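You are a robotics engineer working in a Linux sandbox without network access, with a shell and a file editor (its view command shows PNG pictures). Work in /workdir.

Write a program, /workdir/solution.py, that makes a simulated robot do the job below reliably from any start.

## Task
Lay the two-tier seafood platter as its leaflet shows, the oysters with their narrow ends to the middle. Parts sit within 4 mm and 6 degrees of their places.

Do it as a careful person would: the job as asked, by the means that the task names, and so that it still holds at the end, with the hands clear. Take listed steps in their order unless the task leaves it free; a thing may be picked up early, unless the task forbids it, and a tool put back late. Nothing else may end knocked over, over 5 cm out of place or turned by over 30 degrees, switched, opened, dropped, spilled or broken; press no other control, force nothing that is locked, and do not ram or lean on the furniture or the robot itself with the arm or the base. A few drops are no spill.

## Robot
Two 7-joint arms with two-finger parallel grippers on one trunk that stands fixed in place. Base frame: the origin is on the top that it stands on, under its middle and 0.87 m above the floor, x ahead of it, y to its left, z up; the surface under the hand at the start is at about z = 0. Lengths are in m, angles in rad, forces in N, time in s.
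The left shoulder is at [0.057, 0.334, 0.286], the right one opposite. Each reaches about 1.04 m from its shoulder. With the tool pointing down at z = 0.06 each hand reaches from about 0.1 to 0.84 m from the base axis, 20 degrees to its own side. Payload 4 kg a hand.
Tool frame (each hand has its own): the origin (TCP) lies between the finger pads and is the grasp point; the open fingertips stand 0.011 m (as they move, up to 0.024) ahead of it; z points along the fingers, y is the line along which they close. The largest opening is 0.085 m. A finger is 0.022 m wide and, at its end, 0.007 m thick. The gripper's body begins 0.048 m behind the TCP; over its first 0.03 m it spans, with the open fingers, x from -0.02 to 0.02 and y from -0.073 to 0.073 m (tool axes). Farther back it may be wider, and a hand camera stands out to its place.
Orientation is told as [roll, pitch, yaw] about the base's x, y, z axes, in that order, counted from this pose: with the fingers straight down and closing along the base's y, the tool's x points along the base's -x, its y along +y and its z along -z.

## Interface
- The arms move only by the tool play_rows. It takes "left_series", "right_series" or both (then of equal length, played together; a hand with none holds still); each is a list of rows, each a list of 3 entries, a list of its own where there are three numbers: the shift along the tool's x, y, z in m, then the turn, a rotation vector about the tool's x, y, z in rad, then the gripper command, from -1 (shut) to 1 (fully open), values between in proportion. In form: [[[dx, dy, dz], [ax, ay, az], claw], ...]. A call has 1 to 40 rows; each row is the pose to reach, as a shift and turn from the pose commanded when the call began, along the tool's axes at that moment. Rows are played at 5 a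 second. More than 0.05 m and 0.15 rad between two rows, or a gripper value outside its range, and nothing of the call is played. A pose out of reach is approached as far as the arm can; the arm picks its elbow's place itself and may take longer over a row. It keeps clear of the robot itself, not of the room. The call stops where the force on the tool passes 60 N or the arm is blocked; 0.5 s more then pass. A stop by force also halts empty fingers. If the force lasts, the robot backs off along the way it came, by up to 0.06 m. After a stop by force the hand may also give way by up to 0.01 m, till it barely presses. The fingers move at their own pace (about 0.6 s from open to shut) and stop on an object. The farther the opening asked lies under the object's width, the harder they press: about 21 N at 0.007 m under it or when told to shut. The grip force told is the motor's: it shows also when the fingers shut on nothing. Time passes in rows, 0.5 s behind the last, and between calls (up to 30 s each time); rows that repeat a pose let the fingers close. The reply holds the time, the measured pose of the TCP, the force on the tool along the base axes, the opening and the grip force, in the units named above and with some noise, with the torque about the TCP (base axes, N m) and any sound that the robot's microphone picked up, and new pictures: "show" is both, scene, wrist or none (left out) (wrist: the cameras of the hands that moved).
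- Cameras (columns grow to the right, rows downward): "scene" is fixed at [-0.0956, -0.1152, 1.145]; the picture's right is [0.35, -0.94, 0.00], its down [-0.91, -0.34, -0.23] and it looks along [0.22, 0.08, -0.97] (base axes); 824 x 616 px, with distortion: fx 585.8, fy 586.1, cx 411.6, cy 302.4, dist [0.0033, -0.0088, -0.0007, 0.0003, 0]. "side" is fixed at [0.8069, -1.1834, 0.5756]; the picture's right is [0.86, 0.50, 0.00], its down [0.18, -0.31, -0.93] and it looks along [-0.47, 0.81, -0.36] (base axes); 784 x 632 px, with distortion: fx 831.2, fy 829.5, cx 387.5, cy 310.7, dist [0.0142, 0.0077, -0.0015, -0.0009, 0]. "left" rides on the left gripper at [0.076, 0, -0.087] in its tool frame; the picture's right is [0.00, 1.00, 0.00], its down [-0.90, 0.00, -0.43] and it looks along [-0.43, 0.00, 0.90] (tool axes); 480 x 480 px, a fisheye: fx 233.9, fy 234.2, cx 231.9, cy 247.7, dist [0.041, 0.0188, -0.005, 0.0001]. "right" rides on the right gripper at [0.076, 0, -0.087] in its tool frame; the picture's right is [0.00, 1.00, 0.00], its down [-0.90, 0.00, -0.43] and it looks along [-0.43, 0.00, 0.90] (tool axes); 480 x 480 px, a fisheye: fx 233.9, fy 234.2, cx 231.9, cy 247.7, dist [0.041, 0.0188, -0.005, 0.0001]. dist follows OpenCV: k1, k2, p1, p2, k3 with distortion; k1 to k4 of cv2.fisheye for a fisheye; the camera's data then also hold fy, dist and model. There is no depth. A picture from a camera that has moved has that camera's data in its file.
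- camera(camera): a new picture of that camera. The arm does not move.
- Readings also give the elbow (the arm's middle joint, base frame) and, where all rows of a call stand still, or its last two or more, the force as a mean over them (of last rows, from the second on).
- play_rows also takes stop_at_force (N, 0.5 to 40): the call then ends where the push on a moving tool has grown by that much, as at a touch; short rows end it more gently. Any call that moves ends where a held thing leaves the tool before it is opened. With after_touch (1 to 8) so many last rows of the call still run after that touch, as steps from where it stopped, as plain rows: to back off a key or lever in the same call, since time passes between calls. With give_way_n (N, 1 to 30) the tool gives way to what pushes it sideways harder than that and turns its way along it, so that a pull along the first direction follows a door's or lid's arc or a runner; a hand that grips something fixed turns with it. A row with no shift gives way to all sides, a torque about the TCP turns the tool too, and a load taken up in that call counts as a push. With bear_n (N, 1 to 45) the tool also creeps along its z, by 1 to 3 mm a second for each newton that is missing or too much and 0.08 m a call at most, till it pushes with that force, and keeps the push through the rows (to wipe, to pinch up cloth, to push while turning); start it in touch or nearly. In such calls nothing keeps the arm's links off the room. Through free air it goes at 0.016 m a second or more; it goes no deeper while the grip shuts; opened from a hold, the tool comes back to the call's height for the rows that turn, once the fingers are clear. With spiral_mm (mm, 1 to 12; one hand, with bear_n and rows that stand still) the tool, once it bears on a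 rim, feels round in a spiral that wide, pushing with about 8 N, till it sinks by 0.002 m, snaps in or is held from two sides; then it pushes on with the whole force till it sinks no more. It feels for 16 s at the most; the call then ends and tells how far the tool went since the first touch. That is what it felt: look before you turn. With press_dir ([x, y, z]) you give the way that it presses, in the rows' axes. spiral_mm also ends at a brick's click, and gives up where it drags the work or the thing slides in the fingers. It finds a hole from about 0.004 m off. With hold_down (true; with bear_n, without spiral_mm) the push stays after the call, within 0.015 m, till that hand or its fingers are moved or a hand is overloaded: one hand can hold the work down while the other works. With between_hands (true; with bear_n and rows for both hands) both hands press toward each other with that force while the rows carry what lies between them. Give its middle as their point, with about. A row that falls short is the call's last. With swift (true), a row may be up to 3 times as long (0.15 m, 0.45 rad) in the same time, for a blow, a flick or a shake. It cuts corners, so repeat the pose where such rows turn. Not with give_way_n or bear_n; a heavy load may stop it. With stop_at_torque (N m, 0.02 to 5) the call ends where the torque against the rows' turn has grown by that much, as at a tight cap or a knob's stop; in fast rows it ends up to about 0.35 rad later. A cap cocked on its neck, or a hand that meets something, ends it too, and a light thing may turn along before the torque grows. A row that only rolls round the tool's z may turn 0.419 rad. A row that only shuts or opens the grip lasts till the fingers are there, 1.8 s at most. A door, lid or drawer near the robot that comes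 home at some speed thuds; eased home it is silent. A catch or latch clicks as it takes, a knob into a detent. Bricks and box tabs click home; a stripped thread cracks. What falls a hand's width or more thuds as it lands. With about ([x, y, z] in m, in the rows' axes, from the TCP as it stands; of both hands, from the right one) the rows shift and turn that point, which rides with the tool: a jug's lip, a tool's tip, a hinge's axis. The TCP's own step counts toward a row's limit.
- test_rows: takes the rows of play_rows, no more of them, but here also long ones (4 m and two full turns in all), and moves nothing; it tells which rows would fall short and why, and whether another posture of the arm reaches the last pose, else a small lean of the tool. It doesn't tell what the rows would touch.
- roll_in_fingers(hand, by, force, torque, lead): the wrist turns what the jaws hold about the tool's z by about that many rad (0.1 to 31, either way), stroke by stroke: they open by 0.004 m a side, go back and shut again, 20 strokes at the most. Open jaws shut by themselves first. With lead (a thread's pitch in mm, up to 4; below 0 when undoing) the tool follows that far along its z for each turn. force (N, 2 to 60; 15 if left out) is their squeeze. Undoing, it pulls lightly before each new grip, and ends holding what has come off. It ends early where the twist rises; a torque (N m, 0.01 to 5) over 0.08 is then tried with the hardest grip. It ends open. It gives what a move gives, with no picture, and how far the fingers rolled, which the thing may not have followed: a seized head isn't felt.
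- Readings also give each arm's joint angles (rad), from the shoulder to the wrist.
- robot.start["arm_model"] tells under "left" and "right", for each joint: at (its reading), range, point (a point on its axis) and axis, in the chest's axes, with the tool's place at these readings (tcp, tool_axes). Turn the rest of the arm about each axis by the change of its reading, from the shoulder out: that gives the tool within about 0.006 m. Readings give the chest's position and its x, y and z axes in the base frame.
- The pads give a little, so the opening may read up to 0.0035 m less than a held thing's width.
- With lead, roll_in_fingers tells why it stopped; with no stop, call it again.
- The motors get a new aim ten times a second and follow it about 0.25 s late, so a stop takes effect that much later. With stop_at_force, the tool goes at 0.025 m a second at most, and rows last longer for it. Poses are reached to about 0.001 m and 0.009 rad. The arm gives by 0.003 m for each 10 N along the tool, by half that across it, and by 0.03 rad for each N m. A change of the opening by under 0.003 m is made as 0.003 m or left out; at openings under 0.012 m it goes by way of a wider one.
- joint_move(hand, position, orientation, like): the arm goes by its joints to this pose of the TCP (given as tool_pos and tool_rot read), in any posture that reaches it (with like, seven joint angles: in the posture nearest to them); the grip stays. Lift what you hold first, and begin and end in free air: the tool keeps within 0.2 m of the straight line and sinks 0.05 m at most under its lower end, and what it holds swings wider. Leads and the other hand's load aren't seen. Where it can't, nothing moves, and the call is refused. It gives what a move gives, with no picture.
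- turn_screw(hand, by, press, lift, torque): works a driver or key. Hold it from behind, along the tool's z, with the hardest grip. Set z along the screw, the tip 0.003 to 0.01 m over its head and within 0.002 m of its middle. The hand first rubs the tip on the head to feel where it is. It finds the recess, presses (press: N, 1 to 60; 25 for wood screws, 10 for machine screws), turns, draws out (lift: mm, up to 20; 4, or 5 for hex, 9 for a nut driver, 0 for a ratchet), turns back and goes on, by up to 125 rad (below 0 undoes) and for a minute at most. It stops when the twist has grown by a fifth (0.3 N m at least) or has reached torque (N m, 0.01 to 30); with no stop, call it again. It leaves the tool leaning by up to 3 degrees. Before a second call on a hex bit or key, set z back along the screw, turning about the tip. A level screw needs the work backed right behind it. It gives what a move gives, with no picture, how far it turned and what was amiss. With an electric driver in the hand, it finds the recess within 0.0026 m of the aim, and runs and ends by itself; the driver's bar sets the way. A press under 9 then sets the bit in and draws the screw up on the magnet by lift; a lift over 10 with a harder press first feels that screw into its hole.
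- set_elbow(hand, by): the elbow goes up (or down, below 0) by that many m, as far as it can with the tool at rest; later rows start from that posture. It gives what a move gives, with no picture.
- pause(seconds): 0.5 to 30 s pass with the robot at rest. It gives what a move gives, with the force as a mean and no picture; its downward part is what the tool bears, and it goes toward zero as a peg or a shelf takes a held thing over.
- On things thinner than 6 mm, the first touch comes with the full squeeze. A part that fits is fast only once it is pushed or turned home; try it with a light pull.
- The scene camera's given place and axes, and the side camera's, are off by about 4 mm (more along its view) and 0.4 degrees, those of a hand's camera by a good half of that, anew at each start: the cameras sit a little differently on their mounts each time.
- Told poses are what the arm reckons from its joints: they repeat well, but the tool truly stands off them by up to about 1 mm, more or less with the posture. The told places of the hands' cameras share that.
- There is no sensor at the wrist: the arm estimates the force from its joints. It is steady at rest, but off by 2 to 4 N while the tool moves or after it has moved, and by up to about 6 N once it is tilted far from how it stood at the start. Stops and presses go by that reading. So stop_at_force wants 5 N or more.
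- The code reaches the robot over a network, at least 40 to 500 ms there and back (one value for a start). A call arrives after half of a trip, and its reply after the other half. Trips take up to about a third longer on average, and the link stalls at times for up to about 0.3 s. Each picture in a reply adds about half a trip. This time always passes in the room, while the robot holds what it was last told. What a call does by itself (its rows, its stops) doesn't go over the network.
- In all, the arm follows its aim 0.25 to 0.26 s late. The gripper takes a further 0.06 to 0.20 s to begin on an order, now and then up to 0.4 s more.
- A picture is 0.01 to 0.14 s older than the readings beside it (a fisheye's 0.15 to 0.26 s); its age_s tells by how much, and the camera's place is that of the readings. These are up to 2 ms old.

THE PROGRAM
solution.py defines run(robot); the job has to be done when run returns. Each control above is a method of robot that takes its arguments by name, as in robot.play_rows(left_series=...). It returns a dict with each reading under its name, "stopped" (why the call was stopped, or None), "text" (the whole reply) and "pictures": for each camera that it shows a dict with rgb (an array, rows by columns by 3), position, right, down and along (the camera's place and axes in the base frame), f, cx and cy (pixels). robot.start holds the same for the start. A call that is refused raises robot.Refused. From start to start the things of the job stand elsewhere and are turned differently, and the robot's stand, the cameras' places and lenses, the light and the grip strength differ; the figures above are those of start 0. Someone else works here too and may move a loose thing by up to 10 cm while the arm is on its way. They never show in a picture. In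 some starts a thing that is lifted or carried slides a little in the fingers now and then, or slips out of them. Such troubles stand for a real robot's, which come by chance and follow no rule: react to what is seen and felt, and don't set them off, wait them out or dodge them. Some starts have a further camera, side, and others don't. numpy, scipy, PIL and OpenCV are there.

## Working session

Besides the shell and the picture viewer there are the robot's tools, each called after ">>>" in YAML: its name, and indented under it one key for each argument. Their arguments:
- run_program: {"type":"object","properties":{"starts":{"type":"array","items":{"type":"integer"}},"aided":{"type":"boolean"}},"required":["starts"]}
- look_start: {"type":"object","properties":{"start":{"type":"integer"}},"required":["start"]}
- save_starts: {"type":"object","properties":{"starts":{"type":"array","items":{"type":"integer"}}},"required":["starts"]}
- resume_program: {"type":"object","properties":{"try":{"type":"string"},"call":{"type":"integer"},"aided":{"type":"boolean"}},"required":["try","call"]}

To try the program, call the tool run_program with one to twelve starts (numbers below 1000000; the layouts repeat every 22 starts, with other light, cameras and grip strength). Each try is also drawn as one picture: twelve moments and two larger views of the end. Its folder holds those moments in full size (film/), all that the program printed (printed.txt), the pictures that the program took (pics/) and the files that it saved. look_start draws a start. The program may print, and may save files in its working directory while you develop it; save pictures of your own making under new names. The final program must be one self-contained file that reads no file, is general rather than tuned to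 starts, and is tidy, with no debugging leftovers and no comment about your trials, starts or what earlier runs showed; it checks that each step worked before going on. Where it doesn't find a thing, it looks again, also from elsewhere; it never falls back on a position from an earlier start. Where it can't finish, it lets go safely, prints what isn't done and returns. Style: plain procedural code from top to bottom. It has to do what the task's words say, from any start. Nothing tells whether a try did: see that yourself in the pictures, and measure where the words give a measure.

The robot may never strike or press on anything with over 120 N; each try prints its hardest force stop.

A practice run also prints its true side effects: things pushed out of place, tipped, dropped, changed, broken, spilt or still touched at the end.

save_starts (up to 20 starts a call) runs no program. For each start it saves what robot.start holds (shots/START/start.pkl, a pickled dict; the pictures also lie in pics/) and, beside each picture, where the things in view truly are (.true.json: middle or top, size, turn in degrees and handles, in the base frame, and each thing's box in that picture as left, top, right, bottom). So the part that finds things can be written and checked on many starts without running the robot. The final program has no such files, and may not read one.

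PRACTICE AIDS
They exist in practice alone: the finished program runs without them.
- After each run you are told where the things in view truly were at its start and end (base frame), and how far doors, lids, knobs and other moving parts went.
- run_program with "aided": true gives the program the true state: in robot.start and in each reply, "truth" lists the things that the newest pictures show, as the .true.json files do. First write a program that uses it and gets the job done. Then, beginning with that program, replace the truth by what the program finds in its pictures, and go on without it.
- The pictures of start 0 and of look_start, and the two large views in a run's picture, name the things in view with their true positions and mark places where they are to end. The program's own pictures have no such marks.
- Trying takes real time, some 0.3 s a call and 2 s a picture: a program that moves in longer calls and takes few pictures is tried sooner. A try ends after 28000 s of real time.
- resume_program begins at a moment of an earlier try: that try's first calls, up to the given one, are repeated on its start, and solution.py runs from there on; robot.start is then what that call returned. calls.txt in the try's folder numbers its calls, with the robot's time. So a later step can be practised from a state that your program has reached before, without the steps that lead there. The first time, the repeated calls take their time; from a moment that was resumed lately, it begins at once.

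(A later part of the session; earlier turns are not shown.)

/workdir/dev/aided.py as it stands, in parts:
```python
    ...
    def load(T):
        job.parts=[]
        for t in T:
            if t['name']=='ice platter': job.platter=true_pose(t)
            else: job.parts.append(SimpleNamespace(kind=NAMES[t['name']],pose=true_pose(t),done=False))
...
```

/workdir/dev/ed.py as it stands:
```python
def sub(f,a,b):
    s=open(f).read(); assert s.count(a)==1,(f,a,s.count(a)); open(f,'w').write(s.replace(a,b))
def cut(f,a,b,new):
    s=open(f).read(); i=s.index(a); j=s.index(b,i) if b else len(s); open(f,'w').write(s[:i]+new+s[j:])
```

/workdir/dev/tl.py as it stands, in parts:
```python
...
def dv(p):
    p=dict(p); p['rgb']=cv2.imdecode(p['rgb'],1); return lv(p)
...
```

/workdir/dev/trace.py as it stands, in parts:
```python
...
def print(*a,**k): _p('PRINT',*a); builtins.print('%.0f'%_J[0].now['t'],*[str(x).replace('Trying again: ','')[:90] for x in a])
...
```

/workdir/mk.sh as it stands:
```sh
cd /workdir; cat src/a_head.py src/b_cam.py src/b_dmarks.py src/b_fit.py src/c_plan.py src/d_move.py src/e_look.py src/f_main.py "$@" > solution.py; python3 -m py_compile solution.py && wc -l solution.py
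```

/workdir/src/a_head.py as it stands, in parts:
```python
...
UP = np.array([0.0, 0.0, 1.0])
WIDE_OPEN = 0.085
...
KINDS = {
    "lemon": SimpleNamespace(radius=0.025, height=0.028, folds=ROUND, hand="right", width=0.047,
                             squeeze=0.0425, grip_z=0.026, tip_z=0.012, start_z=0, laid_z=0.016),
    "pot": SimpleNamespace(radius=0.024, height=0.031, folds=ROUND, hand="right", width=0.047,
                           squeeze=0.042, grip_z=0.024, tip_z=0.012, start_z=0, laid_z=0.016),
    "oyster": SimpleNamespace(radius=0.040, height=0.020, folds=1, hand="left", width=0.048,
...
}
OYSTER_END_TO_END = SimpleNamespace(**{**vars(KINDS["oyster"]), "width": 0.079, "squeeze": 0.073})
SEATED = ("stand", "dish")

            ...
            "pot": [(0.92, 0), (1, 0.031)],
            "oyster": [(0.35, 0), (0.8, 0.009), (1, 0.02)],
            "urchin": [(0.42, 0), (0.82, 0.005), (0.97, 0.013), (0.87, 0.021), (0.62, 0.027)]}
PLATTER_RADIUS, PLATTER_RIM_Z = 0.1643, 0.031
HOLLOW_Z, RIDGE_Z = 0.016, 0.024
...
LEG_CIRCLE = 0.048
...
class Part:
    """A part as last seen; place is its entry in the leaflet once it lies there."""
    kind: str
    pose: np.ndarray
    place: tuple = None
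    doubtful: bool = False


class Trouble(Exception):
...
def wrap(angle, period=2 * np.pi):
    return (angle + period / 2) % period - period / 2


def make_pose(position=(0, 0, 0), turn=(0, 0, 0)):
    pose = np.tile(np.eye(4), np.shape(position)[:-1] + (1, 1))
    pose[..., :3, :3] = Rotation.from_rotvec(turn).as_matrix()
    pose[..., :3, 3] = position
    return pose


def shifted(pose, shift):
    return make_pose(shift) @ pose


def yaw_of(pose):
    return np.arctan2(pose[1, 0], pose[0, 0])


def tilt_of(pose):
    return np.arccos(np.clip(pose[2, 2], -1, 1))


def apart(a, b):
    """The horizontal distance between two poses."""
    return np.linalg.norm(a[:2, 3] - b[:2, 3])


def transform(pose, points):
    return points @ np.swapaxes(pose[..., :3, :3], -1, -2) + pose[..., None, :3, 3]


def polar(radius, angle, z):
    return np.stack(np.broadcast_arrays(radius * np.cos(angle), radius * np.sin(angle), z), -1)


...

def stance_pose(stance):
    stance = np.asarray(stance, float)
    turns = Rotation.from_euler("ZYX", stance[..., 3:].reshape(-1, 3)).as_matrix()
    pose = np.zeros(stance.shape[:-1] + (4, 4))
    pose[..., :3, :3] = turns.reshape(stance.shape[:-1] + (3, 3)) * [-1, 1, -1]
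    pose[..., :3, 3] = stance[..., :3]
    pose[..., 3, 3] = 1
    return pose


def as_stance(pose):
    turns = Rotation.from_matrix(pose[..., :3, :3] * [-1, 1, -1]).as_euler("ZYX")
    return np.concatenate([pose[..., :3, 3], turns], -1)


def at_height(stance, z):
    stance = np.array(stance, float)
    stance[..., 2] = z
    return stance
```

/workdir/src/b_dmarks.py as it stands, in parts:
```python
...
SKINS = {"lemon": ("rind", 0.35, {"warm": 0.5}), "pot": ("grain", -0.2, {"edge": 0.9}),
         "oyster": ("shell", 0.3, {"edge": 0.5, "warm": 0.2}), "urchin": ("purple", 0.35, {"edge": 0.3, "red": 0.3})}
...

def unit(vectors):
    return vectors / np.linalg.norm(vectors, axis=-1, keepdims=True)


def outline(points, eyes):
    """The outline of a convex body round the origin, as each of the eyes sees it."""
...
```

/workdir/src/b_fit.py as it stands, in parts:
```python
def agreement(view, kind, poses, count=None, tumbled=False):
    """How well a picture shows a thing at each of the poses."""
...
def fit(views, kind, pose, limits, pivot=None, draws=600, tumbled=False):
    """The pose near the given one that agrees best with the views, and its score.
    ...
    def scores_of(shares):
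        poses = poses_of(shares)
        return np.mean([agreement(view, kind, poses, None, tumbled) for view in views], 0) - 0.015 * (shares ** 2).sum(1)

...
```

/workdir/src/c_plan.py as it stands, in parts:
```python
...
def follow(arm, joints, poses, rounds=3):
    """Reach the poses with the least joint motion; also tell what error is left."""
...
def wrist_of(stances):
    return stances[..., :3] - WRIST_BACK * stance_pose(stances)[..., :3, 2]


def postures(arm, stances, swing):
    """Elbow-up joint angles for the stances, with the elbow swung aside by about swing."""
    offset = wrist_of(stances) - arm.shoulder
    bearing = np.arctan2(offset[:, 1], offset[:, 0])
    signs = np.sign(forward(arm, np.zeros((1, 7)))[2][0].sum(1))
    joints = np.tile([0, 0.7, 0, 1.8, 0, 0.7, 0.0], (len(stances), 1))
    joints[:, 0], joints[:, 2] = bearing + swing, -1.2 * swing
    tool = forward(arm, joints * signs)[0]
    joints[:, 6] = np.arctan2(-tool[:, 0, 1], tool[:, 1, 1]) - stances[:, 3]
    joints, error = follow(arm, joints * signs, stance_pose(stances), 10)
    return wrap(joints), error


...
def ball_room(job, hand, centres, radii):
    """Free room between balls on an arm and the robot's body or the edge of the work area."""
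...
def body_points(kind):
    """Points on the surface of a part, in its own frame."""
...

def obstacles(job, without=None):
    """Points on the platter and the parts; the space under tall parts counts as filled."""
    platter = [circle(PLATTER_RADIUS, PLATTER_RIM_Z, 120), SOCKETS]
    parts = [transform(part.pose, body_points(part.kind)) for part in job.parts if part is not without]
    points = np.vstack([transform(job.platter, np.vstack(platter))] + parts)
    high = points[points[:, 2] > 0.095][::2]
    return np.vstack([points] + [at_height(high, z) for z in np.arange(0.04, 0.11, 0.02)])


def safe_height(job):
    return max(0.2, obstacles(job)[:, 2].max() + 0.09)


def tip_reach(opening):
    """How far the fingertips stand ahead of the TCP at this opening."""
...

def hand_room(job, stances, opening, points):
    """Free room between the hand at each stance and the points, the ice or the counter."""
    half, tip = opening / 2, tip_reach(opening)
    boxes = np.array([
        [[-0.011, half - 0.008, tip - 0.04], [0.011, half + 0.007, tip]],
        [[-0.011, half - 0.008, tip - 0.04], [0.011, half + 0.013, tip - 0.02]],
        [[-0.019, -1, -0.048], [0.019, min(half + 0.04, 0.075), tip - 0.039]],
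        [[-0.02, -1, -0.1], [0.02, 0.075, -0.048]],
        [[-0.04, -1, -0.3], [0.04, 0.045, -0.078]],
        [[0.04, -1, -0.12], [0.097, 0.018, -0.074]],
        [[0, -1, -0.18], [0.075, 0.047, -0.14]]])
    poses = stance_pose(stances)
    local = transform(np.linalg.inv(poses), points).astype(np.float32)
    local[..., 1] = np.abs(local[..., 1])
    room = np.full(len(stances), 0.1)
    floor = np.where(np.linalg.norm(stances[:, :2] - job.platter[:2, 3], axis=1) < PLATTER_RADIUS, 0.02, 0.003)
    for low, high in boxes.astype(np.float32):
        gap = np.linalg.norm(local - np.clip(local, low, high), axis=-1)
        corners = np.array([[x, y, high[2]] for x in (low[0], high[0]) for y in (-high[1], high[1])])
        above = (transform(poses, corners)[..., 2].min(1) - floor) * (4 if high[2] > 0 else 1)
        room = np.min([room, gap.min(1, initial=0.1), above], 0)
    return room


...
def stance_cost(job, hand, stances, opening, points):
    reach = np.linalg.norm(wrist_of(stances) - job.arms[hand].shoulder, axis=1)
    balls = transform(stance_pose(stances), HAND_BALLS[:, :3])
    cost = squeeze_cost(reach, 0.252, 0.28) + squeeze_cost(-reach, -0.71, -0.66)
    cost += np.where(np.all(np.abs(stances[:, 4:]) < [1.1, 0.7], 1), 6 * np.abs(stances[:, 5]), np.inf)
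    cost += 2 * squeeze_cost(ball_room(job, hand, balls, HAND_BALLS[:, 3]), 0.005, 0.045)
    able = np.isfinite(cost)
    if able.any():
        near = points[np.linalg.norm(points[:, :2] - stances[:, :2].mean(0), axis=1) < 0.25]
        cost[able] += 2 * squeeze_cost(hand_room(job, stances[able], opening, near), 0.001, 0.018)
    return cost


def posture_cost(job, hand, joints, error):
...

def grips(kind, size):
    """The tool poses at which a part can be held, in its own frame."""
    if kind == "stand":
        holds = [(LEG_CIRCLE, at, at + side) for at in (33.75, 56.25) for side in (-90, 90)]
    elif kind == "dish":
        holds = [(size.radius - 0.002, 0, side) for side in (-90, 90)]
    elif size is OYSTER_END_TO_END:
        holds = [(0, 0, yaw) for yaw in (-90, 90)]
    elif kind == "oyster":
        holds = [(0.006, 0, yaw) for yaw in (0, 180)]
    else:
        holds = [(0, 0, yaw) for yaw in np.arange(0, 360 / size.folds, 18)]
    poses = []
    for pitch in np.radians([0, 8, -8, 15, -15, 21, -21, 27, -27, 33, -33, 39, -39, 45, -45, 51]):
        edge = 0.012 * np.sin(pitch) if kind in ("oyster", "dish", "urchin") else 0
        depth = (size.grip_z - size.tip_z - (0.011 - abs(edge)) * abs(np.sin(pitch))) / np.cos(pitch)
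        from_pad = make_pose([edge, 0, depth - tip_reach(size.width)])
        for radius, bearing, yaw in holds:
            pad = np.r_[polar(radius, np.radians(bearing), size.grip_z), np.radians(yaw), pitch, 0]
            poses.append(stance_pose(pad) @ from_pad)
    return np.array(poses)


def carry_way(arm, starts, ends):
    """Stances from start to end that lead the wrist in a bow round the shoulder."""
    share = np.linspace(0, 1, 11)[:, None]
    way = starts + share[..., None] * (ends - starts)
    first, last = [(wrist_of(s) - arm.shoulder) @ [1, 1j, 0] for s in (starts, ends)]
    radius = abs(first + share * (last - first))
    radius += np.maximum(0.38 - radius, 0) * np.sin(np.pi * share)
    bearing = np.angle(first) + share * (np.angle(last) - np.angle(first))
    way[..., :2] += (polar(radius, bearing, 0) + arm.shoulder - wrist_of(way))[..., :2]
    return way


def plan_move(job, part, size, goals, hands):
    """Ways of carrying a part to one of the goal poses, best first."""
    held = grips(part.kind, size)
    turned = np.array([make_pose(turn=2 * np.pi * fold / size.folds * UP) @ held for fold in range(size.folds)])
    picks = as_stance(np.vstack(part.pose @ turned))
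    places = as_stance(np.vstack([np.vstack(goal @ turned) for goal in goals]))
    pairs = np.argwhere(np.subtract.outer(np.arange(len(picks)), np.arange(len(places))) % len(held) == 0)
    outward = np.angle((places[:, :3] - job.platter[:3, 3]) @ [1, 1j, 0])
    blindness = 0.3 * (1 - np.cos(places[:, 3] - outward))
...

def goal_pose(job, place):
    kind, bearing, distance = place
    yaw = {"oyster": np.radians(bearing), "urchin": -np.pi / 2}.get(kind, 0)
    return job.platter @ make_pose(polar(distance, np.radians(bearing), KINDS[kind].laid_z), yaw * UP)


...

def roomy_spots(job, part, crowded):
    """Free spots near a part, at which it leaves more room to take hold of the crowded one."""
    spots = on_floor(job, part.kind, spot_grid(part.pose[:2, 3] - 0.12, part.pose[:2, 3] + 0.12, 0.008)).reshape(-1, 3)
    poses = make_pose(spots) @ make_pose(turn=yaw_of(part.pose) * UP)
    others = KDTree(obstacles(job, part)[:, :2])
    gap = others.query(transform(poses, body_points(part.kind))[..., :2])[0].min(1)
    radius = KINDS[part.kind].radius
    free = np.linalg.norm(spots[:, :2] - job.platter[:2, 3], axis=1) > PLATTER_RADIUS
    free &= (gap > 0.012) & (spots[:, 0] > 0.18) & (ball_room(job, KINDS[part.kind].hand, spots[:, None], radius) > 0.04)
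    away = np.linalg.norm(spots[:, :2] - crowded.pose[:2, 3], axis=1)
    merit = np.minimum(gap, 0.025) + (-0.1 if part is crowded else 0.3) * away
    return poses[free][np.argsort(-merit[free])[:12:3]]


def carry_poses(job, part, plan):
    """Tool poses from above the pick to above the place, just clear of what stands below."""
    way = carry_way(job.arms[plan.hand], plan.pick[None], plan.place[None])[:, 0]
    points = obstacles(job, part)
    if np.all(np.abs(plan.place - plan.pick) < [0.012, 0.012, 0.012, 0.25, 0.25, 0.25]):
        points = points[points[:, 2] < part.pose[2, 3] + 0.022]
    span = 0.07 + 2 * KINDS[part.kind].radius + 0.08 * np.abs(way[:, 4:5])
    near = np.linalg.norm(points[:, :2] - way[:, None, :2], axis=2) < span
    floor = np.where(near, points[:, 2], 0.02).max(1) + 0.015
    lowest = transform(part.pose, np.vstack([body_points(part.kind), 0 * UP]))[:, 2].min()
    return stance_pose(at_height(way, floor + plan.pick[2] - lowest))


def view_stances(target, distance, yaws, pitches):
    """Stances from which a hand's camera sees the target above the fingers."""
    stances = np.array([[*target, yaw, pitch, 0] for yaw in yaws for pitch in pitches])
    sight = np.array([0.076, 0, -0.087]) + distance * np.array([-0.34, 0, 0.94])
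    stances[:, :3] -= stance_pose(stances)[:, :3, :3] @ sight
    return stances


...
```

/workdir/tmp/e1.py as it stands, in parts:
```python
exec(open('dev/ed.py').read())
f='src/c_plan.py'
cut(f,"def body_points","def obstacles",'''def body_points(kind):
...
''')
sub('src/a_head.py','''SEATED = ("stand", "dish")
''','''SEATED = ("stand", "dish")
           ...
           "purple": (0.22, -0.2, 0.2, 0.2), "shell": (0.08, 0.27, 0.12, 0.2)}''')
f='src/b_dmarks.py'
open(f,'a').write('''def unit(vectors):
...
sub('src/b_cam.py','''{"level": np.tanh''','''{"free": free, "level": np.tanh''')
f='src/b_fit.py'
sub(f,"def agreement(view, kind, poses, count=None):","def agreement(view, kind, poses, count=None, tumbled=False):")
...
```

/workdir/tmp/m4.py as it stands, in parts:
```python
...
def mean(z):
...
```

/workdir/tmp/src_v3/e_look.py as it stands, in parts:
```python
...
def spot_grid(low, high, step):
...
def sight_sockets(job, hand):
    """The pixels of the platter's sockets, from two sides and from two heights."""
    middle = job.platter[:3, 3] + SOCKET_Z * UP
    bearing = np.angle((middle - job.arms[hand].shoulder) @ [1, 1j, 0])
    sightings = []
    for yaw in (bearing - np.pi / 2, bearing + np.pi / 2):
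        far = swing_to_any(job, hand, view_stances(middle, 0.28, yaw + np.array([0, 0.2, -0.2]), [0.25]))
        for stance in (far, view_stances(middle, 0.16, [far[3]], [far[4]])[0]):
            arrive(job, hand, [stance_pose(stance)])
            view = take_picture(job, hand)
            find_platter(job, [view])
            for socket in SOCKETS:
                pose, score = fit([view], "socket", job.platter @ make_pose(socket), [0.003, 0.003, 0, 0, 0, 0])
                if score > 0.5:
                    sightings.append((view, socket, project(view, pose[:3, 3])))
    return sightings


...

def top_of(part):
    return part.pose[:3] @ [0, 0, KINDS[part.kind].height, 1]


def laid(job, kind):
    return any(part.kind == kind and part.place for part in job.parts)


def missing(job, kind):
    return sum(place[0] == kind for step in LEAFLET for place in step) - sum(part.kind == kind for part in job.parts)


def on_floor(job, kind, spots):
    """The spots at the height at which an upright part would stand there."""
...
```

```bash
cd /workdir && cat > tmp/e2.py <<'E'
exec(open('dev/ed.py').read())
f='src/a_head.py'
sub(f,'''OYSTER_END_TO_END = SimpleNamespace(**{**vars(KINDS["oyster"]), "width": 0.079, "squeeze": 0.073})\n''','')
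sub(f,'"oyster": [(0.35, 0), (0.8, 0.009), (1, 0.02)]','"oyster": [(0.37, 0), (0.83, 0.009), (1, 0.02)]')
sub(f,'''    doubtful: bool = False
''','''    doubtful: bool = False
    shifts: int = 0
''')
sub(f,'''def apart(a, b):''','''def is_tumbled(pose):
    return tilt_of(pose) > 0.6


def bearing_of(vectors):
    return np.arctan2(vectors[..., 1], vectors[..., 0])


def unit(vectors):
    return vectors / np.linalg.norm(vectors, axis=-1, keepdims=True)


def apart(a, b):''')
sub(f,'''    return np.arctan2(pose[1, 0], pose[0, 0])''','''    return bearing_of(pose[:, 0])''')
sub('src/b_dmarks.py','''def unit(vectors):
    return vectors / np.linalg.norm(vectors, axis=-1, keepdims=True)


''','')
sub('src/b_fit.py','''        return np.mean([agreement(view, kind, poses, None, tumbled) for view in views], 0) - 0.015 * (shares ** 2).sum(1)''',
'''        scores = [agreement(view, kind, poses, tumbled=tumbled) for view in views]
        return np.mean(scores, 0) - 0.015 * (shares ** 2).sum(1)''')

f='src/c_plan.py'
sub(f,'''    offset = wrist_of(stances) - arm.shoulder
    bearing = np.arctan2(offset[:, 1], offset[:, 0])
''','''    bearing = bearing_of(wrist_of(stances) - arm.shoulder)
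''')
sub(f,'''        near = points[np.linalg.norm(points[:, :2] - stances[:, :2].mean(0), axis=1) < 0.25]
''','''        near = points[KDTree(stances[able, :2]).query(points[:, :2])[0] < 0.13 + 1.3 * points[:, 2]]
''')
cut(f,'def grips(kind, size):','def carry_way','''def proper_hold(kind, goals):
    """How a part is held to lay it: tool poses in its own frame, for each of its turns that look the same."""
    size = KINDS[kind]
    if kind == "stand":
        spots = [(LEG_CIRCLE, at, at + side) for at in (33.75, 56.25) for side in (-90, 90)]
    elif kind == "dish":
        spots = [(size.radius - 0.002, 0, side) for side in (-90, 90)]
    elif kind == "oyster":
        spots = [(0.006, 0, yaw) for yaw in (0, 180)]
    else:
        spots = [(0, 0, yaw) for yaw in np.arange(0, 360 / size.folds, 18)]
    grips = []
    for pitch in np.radians([0, 8, -8, 15, -15, 21, -21, 27, -27, 33, -33, 39, -39, 45, -45, 51]):
        edge = 0.012 * np.sin(pitch) if kind in ("oyster", "dish", "urchin") else 0
        depth = (size.grip_z - size.tip_z - (0.011 - abs(edge)) * abs(np.sin(pitch))) / np.cos(pitch)
        from_pad = make_pose([edge, 0, depth - tip_reach(size.width)])
        for radius, bearing, yaw in spots:
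            pad = np.r_[polar(radius, np.radians(bearing), size.grip_z), np.radians(yaw), pitch, 0]
            grips.append(stance_pose(pad) @ from_pad)
    return SimpleNamespace(grips=turns_round(size.folds)[:, None] @ grips, goals=np.array(goals), cost=0,
                           width=size.width, squeezes=[size.squeeze])


def righted_poses(part, axis, spots):
    """A part's poses on the spots when it is turned about a level axis, wholly or partly towards upright."""
    needed = np.arctan2(np.cross(part.pose[:3, 2], UP) @ axis, part.pose[2, 2])
    poses = []
    for angle in np.unique(np.minimum(abs(needed), np.radians([0, 30, 60, 90, 105]))):
        turned = make_pose(turn=np.copysign(angle, needed) * axis) @ shifted(part.pose, -middle_of(part))
        turned[2, 3] -= transform(turned, body_points(part.kind))[:, 2].min()
        poses += [shifted(turns_round(8) @ turned, spot) for spot in spots]
    return np.vstack(poses)


def makeshift_holds(job, part, spots):
    """Holds with level jaws that take a solid part, however it lies, to one of the spots."""
    body = transform(part.pose, body_points(part.kind))
    lowest = max(body[:, 2].min() + 0.004, RIDGE_Z + 0.002 if on_platter(job, middle_of(part)) else 0.004)
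    holds = []
    for yaw in bearing_of(part.pose[:, 0 if part.kind == "oyster" else 2]) + np.radians(np.arange(0, 180, 15)):
        axis = polar(1, yaw + np.pi / 2, 0)
        left, right = [body[along > along.max() - 0.001].mean(0) for along in (body @ axis, -body @ axis)]
        skew = np.linalg.norm(np.cross(unit(left - right), axis))
        if skew > 0.45:
            continue
        touch, width, goals = (left + right) / 2, np.ptp(body @ axis), righted_poses(part, axis, spots)
        for dip, cost in ((0.012, 0), (0.005, 2.5)):
            grips = []
            for pitch in np.radians(np.arange(-45, 61, 15)):
                edge = 0.011 * np.clip(np.tan(pitch), -1, 1)
                tip = at_height(touch, max(touch[2] - dip, lowest + (0.011 - abs(edge)) * abs(np.sin(pitch))))
                tips = stance_pose([[*tip, side, pitch, 0] for side in (yaw, yaw + np.pi)])
                grips.extend(np.linalg.inv(part.pose) @ tips @ make_pose([edge, 0, -tip_reach(width)]))
            holds.append(SimpleNamespace(grips=np.array([grips]), goals=goals, cost=cost + 8 * skew + (width > 0.07),
                                         width=width, squeezes=width - np.arange(0.004, 0.02, 0.003)))
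    return holds


''')
cut(f,'def plan_move(','def goal_pose','''def pairings(job, part, hold, hand):
    """The picks and places that a hold allows a hand, with their goals and a first cost, best first."""
    picks = as_stance(np.vstack(part.pose @ hold.grips))
    places = as_stance(np.vstack([np.vstack(goal @ hold.grips) for goal in hold.goals]))
    points = obstacles(job, part)
    pick_cost = stance_cost(job, hand, picks, min(hold.width + 0.008, WIDE_OPEN), points)
    place_cost = 5 * np.repeat([max(tilt_of(goal) - 0.2, 0) for goal in hold.goals], len(picks))
    place_cost += 0.3 * (1 - np.cos(places[:, 3] - bearing_of(places[:, :3] - job.platter[:3, 3])))
    if np.isfinite(pick_cost).any():
        place_cost += stance_cost(job, hand, places, min(hold.width + 0.01, WIDE_OPEN), points)
    same_grip = np.subtract.outer(np.arange(len(picks)), np.arange(len(places))) % hold.grips.shape[1] == 0
    i, j = np.tile(np.nonzero(same_grip), 2)
    turn = wrap(places[j, 3] - picks[i, 3])
    turn[len(turn) // 2:] -= np.copysign(2 * np.pi, turn[len(turn) // 2:])
    cost = pick_cost[i] + place_cost[j] + 0.1 * np.abs(turn) ** 1.5 + hold.cost + 1.5 * (hand != KINDS[part.kind].hand)
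    best = np.argsort(cost)[:min(np.isfinite(cost).sum(), 900)]
    return [SimpleNamespace(hand=hand, hold=hold, cost=cost[n], goal=hold.goals[j[n] // len(picks)], pick=picks[i[n]],
                            place=np.r_[places[j[n], :3], picks[i[n], 3] + turn[n], places[j[n], 4:]]) for n in best]


def with_postures(job, hand, plans):
    """Those of the plans that the arm can follow, each with the posture to begin in."""
    arm, high = job.arms[hand], safe_height(job)
    swing = np.tile([0, 0.6, -0.6], len(plans))
    starts, ends = np.repeat([[plan.pick, plan.place] for plan in plans], 3, 0).transpose(1, 0, 2)
    level = np.maximum(starts[:, 2], ends[:, 2]) + 0.05
    joints, error = postures(arm, starts, swing)
    above, above_error = follow(arm, joints, stance_pose(at_height(starts, high)), 6)
    cost = np.maximum(posture_cost(job, hand, joints, error), posture_cost(job, hand, above, above_error))
    for stances in [*carry_way(arm, at_height(starts, level), at_height(ends, level)), ends, at_height(ends, high)]:
        joints, error = follow(arm, joints, stance_pose(stances), 4)
        cost = np.maximum(cost, posture_cost(job, hand, joints, error))
    cost += 0.2 * np.abs(swing)
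    return [SimpleNamespace(**{**vars(plans[n // 3]), "cost": plans[n // 3].cost + cost[n], "joints": above[n]})
            for n in np.flatnonzero(np.isfinite(cost))]


def plan_move(job, part, holds, hands):
    """Ways of carrying a part to a goal of one of the holds, best first."""
    plans = []
    for hand in hands:
        drafts = sorted((plan for hold in holds for plan in pairings(job, part, hold, hand)), key=lambda plan: plan.cost)
        for begin in range(0, min(len(drafts), 1800), 60):
            if plans and plans[0].cost < drafts[begin].cost + 0.7:
                break
            plans = sorted(plans + with_postures(job, hand, drafts[begin:begin + 60]), key=lambda plan: plan.cost)
    return plans


''')
sub(f,'''    cost += np.where(np.all(np.abs(stances[:, 4:]) < [1.1, 0.7], 1), 6 * np.abs(stances[:, 5]), np.inf)
''','''    pitch, roll = stances[:, 4:].T
    cost += np.where((abs(pitch) < 1.1) & (abs(roll) < 0.7), np.maximum(pitch, -2 * pitch) + 6 * abs(roll), np.inf)
''')
cut(f,'def roomy_spots','def view_stances','''def roomy_spots(job, part, crowded):
    """Free spots on the counter near a part, at which it leaves room to take hold of the crowded one."""
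    size, middle = KINDS[part.kind], part.pose[:2, 3]
    spots = on_floor(job, part.kind, spot_grid(middle - 0.3, middle + 0.3, 0.01)).reshape(-1, 3)
    gap = KDTree(obstacles(job, part)[:, :2]).query(spots[:, :2])[0] - size.radius
    free = (gap > 0.012) & ~on_platter(job, spots) & (ball_room(job, size.hand, spots[:, None], size.radius) > 0.05)
    free &= (spots[:, 0] > 0.18) & (spots[:, 0] < job.middle[0] + 0.15) & (abs(spots[:, 1] - job.middle[1]) < 0.46)
    way, away = [np.linalg.norm(spots[:, :2] - pose[:2, 3], axis=1) for pose in (part.pose, crowded.pose)]
    merit = np.minimum(gap, 0.04) - 0.1 * way + 0.4 * np.minimum(away, 0.2) * (part is not crowded)
    spots, chosen = spots[free][np.argsort(-merit[free])], []
    while len(spots) and len(chosen) < 3:
        chosen.append(spots[0])
        spots = spots[np.linalg.norm(spots - spots[0], axis=1) > 0.07]
    return chosen


def carry_poses(job, part, plan):
    """Tool poses from above the pick to above the place, just clear of what stands below."""
    way = carry_way(job.arms[plan.hand], plan.pick[None], plan.place[None])[:, 0]
    points = obstacles(job, part)
    if np.all(np.abs(plan.place - plan.pick) < [0.012, 0.012, 0.012, 0.25, 0.25, 0.25]):
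        points = points[points[:, 2] < part.pose[2, 3] + 0.022]
    span = 0.07 + 2 * KINDS[part.kind].radius + 0.1 * np.abs(np.tan(way[:, 4:5]))
    near = np.linalg.norm(points[:, :2] - way[:, None, :2], axis=2) < span
    floor = np.where(near, points[:, 2], 0.02).max(1) + 0.015
    carried = stance_pose(way) @ np.linalg.inv(stance_pose(plan.pick)) @ part.pose
    lowest = transform(carried, body_points(part.kind))[..., 2].min(1)
    return stance_pose(at_height(way, way[:, 2] + floor - lowest))


''')
sub(f,'''def obstacles(job, without=None):''','''def top_of(part):
    return part.pose[:3] @ [0, 0, KINDS[part.kind].height, 1]


def middle_of(part):
    return (part.pose[:3, 3] + top_of(part)) / 2


def on_platter(job, spots):
    return np.linalg.norm(spots[..., :2] - job.platter[:2, 3], axis=-1) < PLATTER_RADIUS


def obstacles(job, without=None):''')
sub(f,'''np.where(np.linalg.norm(stances[:, :2] - job.platter[:2, 3], axis=1) < PLATTER_RADIUS, 0.02, 0.003)''','''np.where(on_platter(job, stances), 0.02, 0.003)''')
sub('src/a_head.py','''def stance_pose(stance):''','''def turns_round(count):
    return np.array([make_pose(turn=2 * np.pi * n / count * UP) for n in range(count)])


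def stance_pose(stance):''')
f='src/e_look.py'
sub(f,'''def top_of(part):
    return part.pose[:3] @ [0, 0, KINDS[part.kind].height, 1]


''','')
sub(f,"np.angle((middle - job.arms[hand].shoulder) @ [1, 1j, 0])","bearing_of(middle - job.arms[hand].shoulder)")
E
python3 tmp/e2.py && cat > tmp/t5.py <<'E'
exec(open('/workdir/dev/all.py').read())
D=pickle.load(open('tmp/odd.pkl','rb'))
def tumble(views,kind,pose,shift,turns,draws):
    return fit(views,kind,pose,[shift]*3+turns,pose@make_pose(KINDS[kind].height/2*UP),draws,True)
def locate_tumbled(job,views,part):
    kind=part.kind; centre=make_pose(KINDS[kind].height/2*UP); m=part.pose[:2,3]
    spots=on_floor(job,kind,spot_grid(m-0.16,m+0.16,0.005)).reshape(-1,3)+0.018*UP
    others=[middle_of(q)[:2] for q in job.parts if q is not part and q.kind in SKINS]
    spots=spots[KDTree(others).query(spots[:,:2])[0]>0.03]
    lies=[make_pose(turn=[np.pi,0,0]),*(turns_round(8)[:4]@make_pose(turn=[np.pi/2,0,0]))]
    poses=np.vstack([make_pose(spots)@lie@np.linalg.inv(centre) for lie in lies])
    rough=np.mean([agreement(v,kind,poses,3,True) for v in views],0)
    poses=poses[np.argsort(-rough)]; found=[]
    for _ in range(4):
        P,s=tumble(views,kind,poses[0],0.015,[3,3,3],6000)
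        poses=poses[np.linalg.norm((poses@centre)[:,:2,3]-(poses[0]@centre)[:2,3],axis=1)>0.03]
        if KDTree(others).query((P@centre)[:2,3])[0]>0.02: found.append((P,s))
    if not found: return part.pose,0,''
    pose=max(found,key=lambda e:e[1])[0]
    info=' '.join('%.2f'%s for _,s in found)
    if kind=='oyster':
        seeds=[pose@centre@end@make_pose(turn=[roll,0,0])@np.linalg.inv(centre) for end in turns_round(2) for roll in np.arange(8)*np.pi/4]
        res=[tumble(views,kind,s,0.007,[.5,.4,.4],2000) for s in seeds]
    else: res=[tumble(views,kind,pose,0.004,[3,3,3],8000)]
    pose=max(res,key=lambda e:e[1])[0]
    return *tumble(views,kind,pose,0.003,[.4,.4,.7 if kind!='oyster' else .2],1500),info
for i,(k,sel) in list(enumerate(D.items()))[int(sys.argv[1])::2]:
    views=[dv(p) for p in sel]; h=KINDS[k[1]].height/2; t0=time.time(); p=sel[0]
    job=SimpleNamespace(platter=p['platter'],parts=[Part(*x) for x in p['parts']])
    job.parts=[q for q in job.parts if not(q.kind==k[1] and np.linalg.norm(middle_of(q)[:2]-k[2][:2])<0.025)]
    part=Part(k[1],make_pose(np.array(k[2])+[0.043,-0.036,0]))
    P,s,info=locate_tumbled(job,views,part)
    print(i,k[1],'true',k[3],k[4],'fit %.0f %.0f'%(np.degrees(tilt_of(P)),np.degrees(yaw_of(P))),((P[:3]@[0,0,h,1]-k[2])*1000).round(),'%.2f'%s,'|',info,'%.0fs'%(time.time()-t0),flush=True)
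E
export OMP_NUM_THREADS=1; python3 tmp/t5.py 0 > tmp/o1 2>&1 & python3 tmp/t5.py 1 > tmp/o2 2>&1; wait; sort -k2,2 -k4,4n tmp/o1 tmp/o2
```

```text
0 lemon true 1 163.0 fit 2 19 [-1.  0.  1.] 0.69 | 0.68 0.57 0.17 0.13 5s
6 lemon true 8 -16.0 fit 117 60 [ 6.  7. 11.] 0.29 | 0.25 0.27 0.20 0.22 6s
11 lemon true 11 15.0 fit 8 61 [-0.  0.  1.] 0.63 | 0.61 0.22 0.17 0.18 7s
24 lemon true 13 160.0 fit 9 4 [ 1. -0. -1.] 0.67 | 0.67 0.36 0.14 0.13 6s
1 lemon true 23 -23.0 fit 20 -175 [-0.  1. -1.] 0.67 | 0.65 0.20 0.19 0.48 5s
30 lemon true 61 -64.0 fit 59 -134 [-1. -1.  2.] 0.75 | 0.73 0.22 0.15 0.15 6s
28 lemon true 68 -48.0 fit 67 100 [0. 0. 0.] 0.78 | 0.76 0.22 0.17 0.18 7s
20 lemon true 72 -179.0 fit 70 51 [ 0. -0.  1.] 0.76 | 0.75 0.41 0.11 0.12 7s
21 lemon true 91 -109.0 fit 168 22 [108.  46.  -1.] 0.82 | 0.81 0.63 0.17 0.15 5s
19 lemon true 161 0.0 fit 163 16 [ 0. -0.  3.] 0.81 | 0.80 0.19 0.14 0.15 6s
23 lemon true 161 -5.0 fit 167 21 [ 1. -0.  3.] 0.82 | 0.81 0.63 0.18 0.16 6s
27 oyster true 0 78.0 fit 4 78 [ 0. -1. -2.] 0.58 | 0.44 0.23 0.27 0.18 15s
31 oyster true 0 125.0 fit 0 124 [ 0. -0. -3.] 0.64 | 0.44 0.17 0.17 0.20 17s
5 oyster true 0 -21.0 fit 149 -20 [ 1.  4. 16.] 0.56 | 0.55 0.20 0.24 0.27 15s
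2 oyster true 2 -147.0 fit 103 75 [-7.  1.  7.] 0.52 | 0.51 0.27 0.24 0.19 15s
26 oyster true 12 78.0 fit 81 -116 [ 0.  6. -4.] 0.51 | 0.46 0.24 0.41 0.16 16s
25 oyster true 17 -131.0 fit 118 34 [-7. -2.  5.] 0.52 | 0.51 0.23 0.23 16s
13 oyster true 23 -30.0 fit 85 146 [-4. -2. -5.] 0.53 | 0.53 0.23 0.27 0.21 17s
14 oyster true 23 5.0 fit 85 145 [-27.  24.   3.] 0.53 | 0.53 0.37 0.23 0.27 15s
3 oyster true 24 -30.0 fit 113 155 [-2. -4.  7.] 0.53 | 0.52 0.23 0.15 0.42 15s
16 oyster true 29 6.0 fit 29 6 [-1.  0.  1.] 0.64 | 0.64 0.25 0.34 17s
15 oyster true 41 2.0 fit 41 2 [ 0.  1. -0.] 0.58 | 0.55 0.23 0.40 0.21 16s
4 oyster true 46 -22.0 fit 55 -22 [ 0.  3. -2.] 0.56 | 0.55 0.24 0.48 15s
32 oyster true 65 -9.0 fit 65 -7 [ 0. -2.  1.] 0.66 | 0.50 0.29 0.24 0.25 16s
33 oyster true 66 -9.0 fit 65 -3 [ 3. -2.  2.] 0.58 | 0.49 0.15 0.20 0.22 14s
22 pot true 0 -79.0 fit 1 -179 [ 0. -0.  1.] 0.76 | 0.53 0.30 0.33 0.61 6s
29 pot true 67 -69.0 fit 68 43 [-0.  0. -0.] 0.74 | 0.74 0.30 0.18 0.15 5s
12 pot true 180 -27.0 fit 177 35 [-0.  1. -3.] 0.56 | 0.55 0.34 0.19 0.27 5s
7 urchin true 8 -143.0 fit 8 3 [ 0.  0. -1.] 0.75 | 0.36 0.20 0.22 0.21 8s
17 urchin true 29 -139.0 fit 166 -13 [-33.  30.  -3.] 0.62 | 0.62 0.41 0.34 0.19 8s
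10 urchin true 31 -85.0 fit 31 135 [-1.  1. -0.] 0.84 | 0.82 0.07 0.25 0.18 8s
8 urchin true 33 -149.0 fit 32 73 [ 0.  1. -1.] 0.84 | 0.82 0.13 0.11 7s
18 urchin true 180 -174.0 fit 166 -13 [-1.  1.  1.] 0.62 | 0.62 0.51 0.36 0.22 7s
9 urchin true 180 -165.0 fit 174 140 [-0. -1.  0.] 0.58 | 0.57 0.18 0.20 0.06 6s
```

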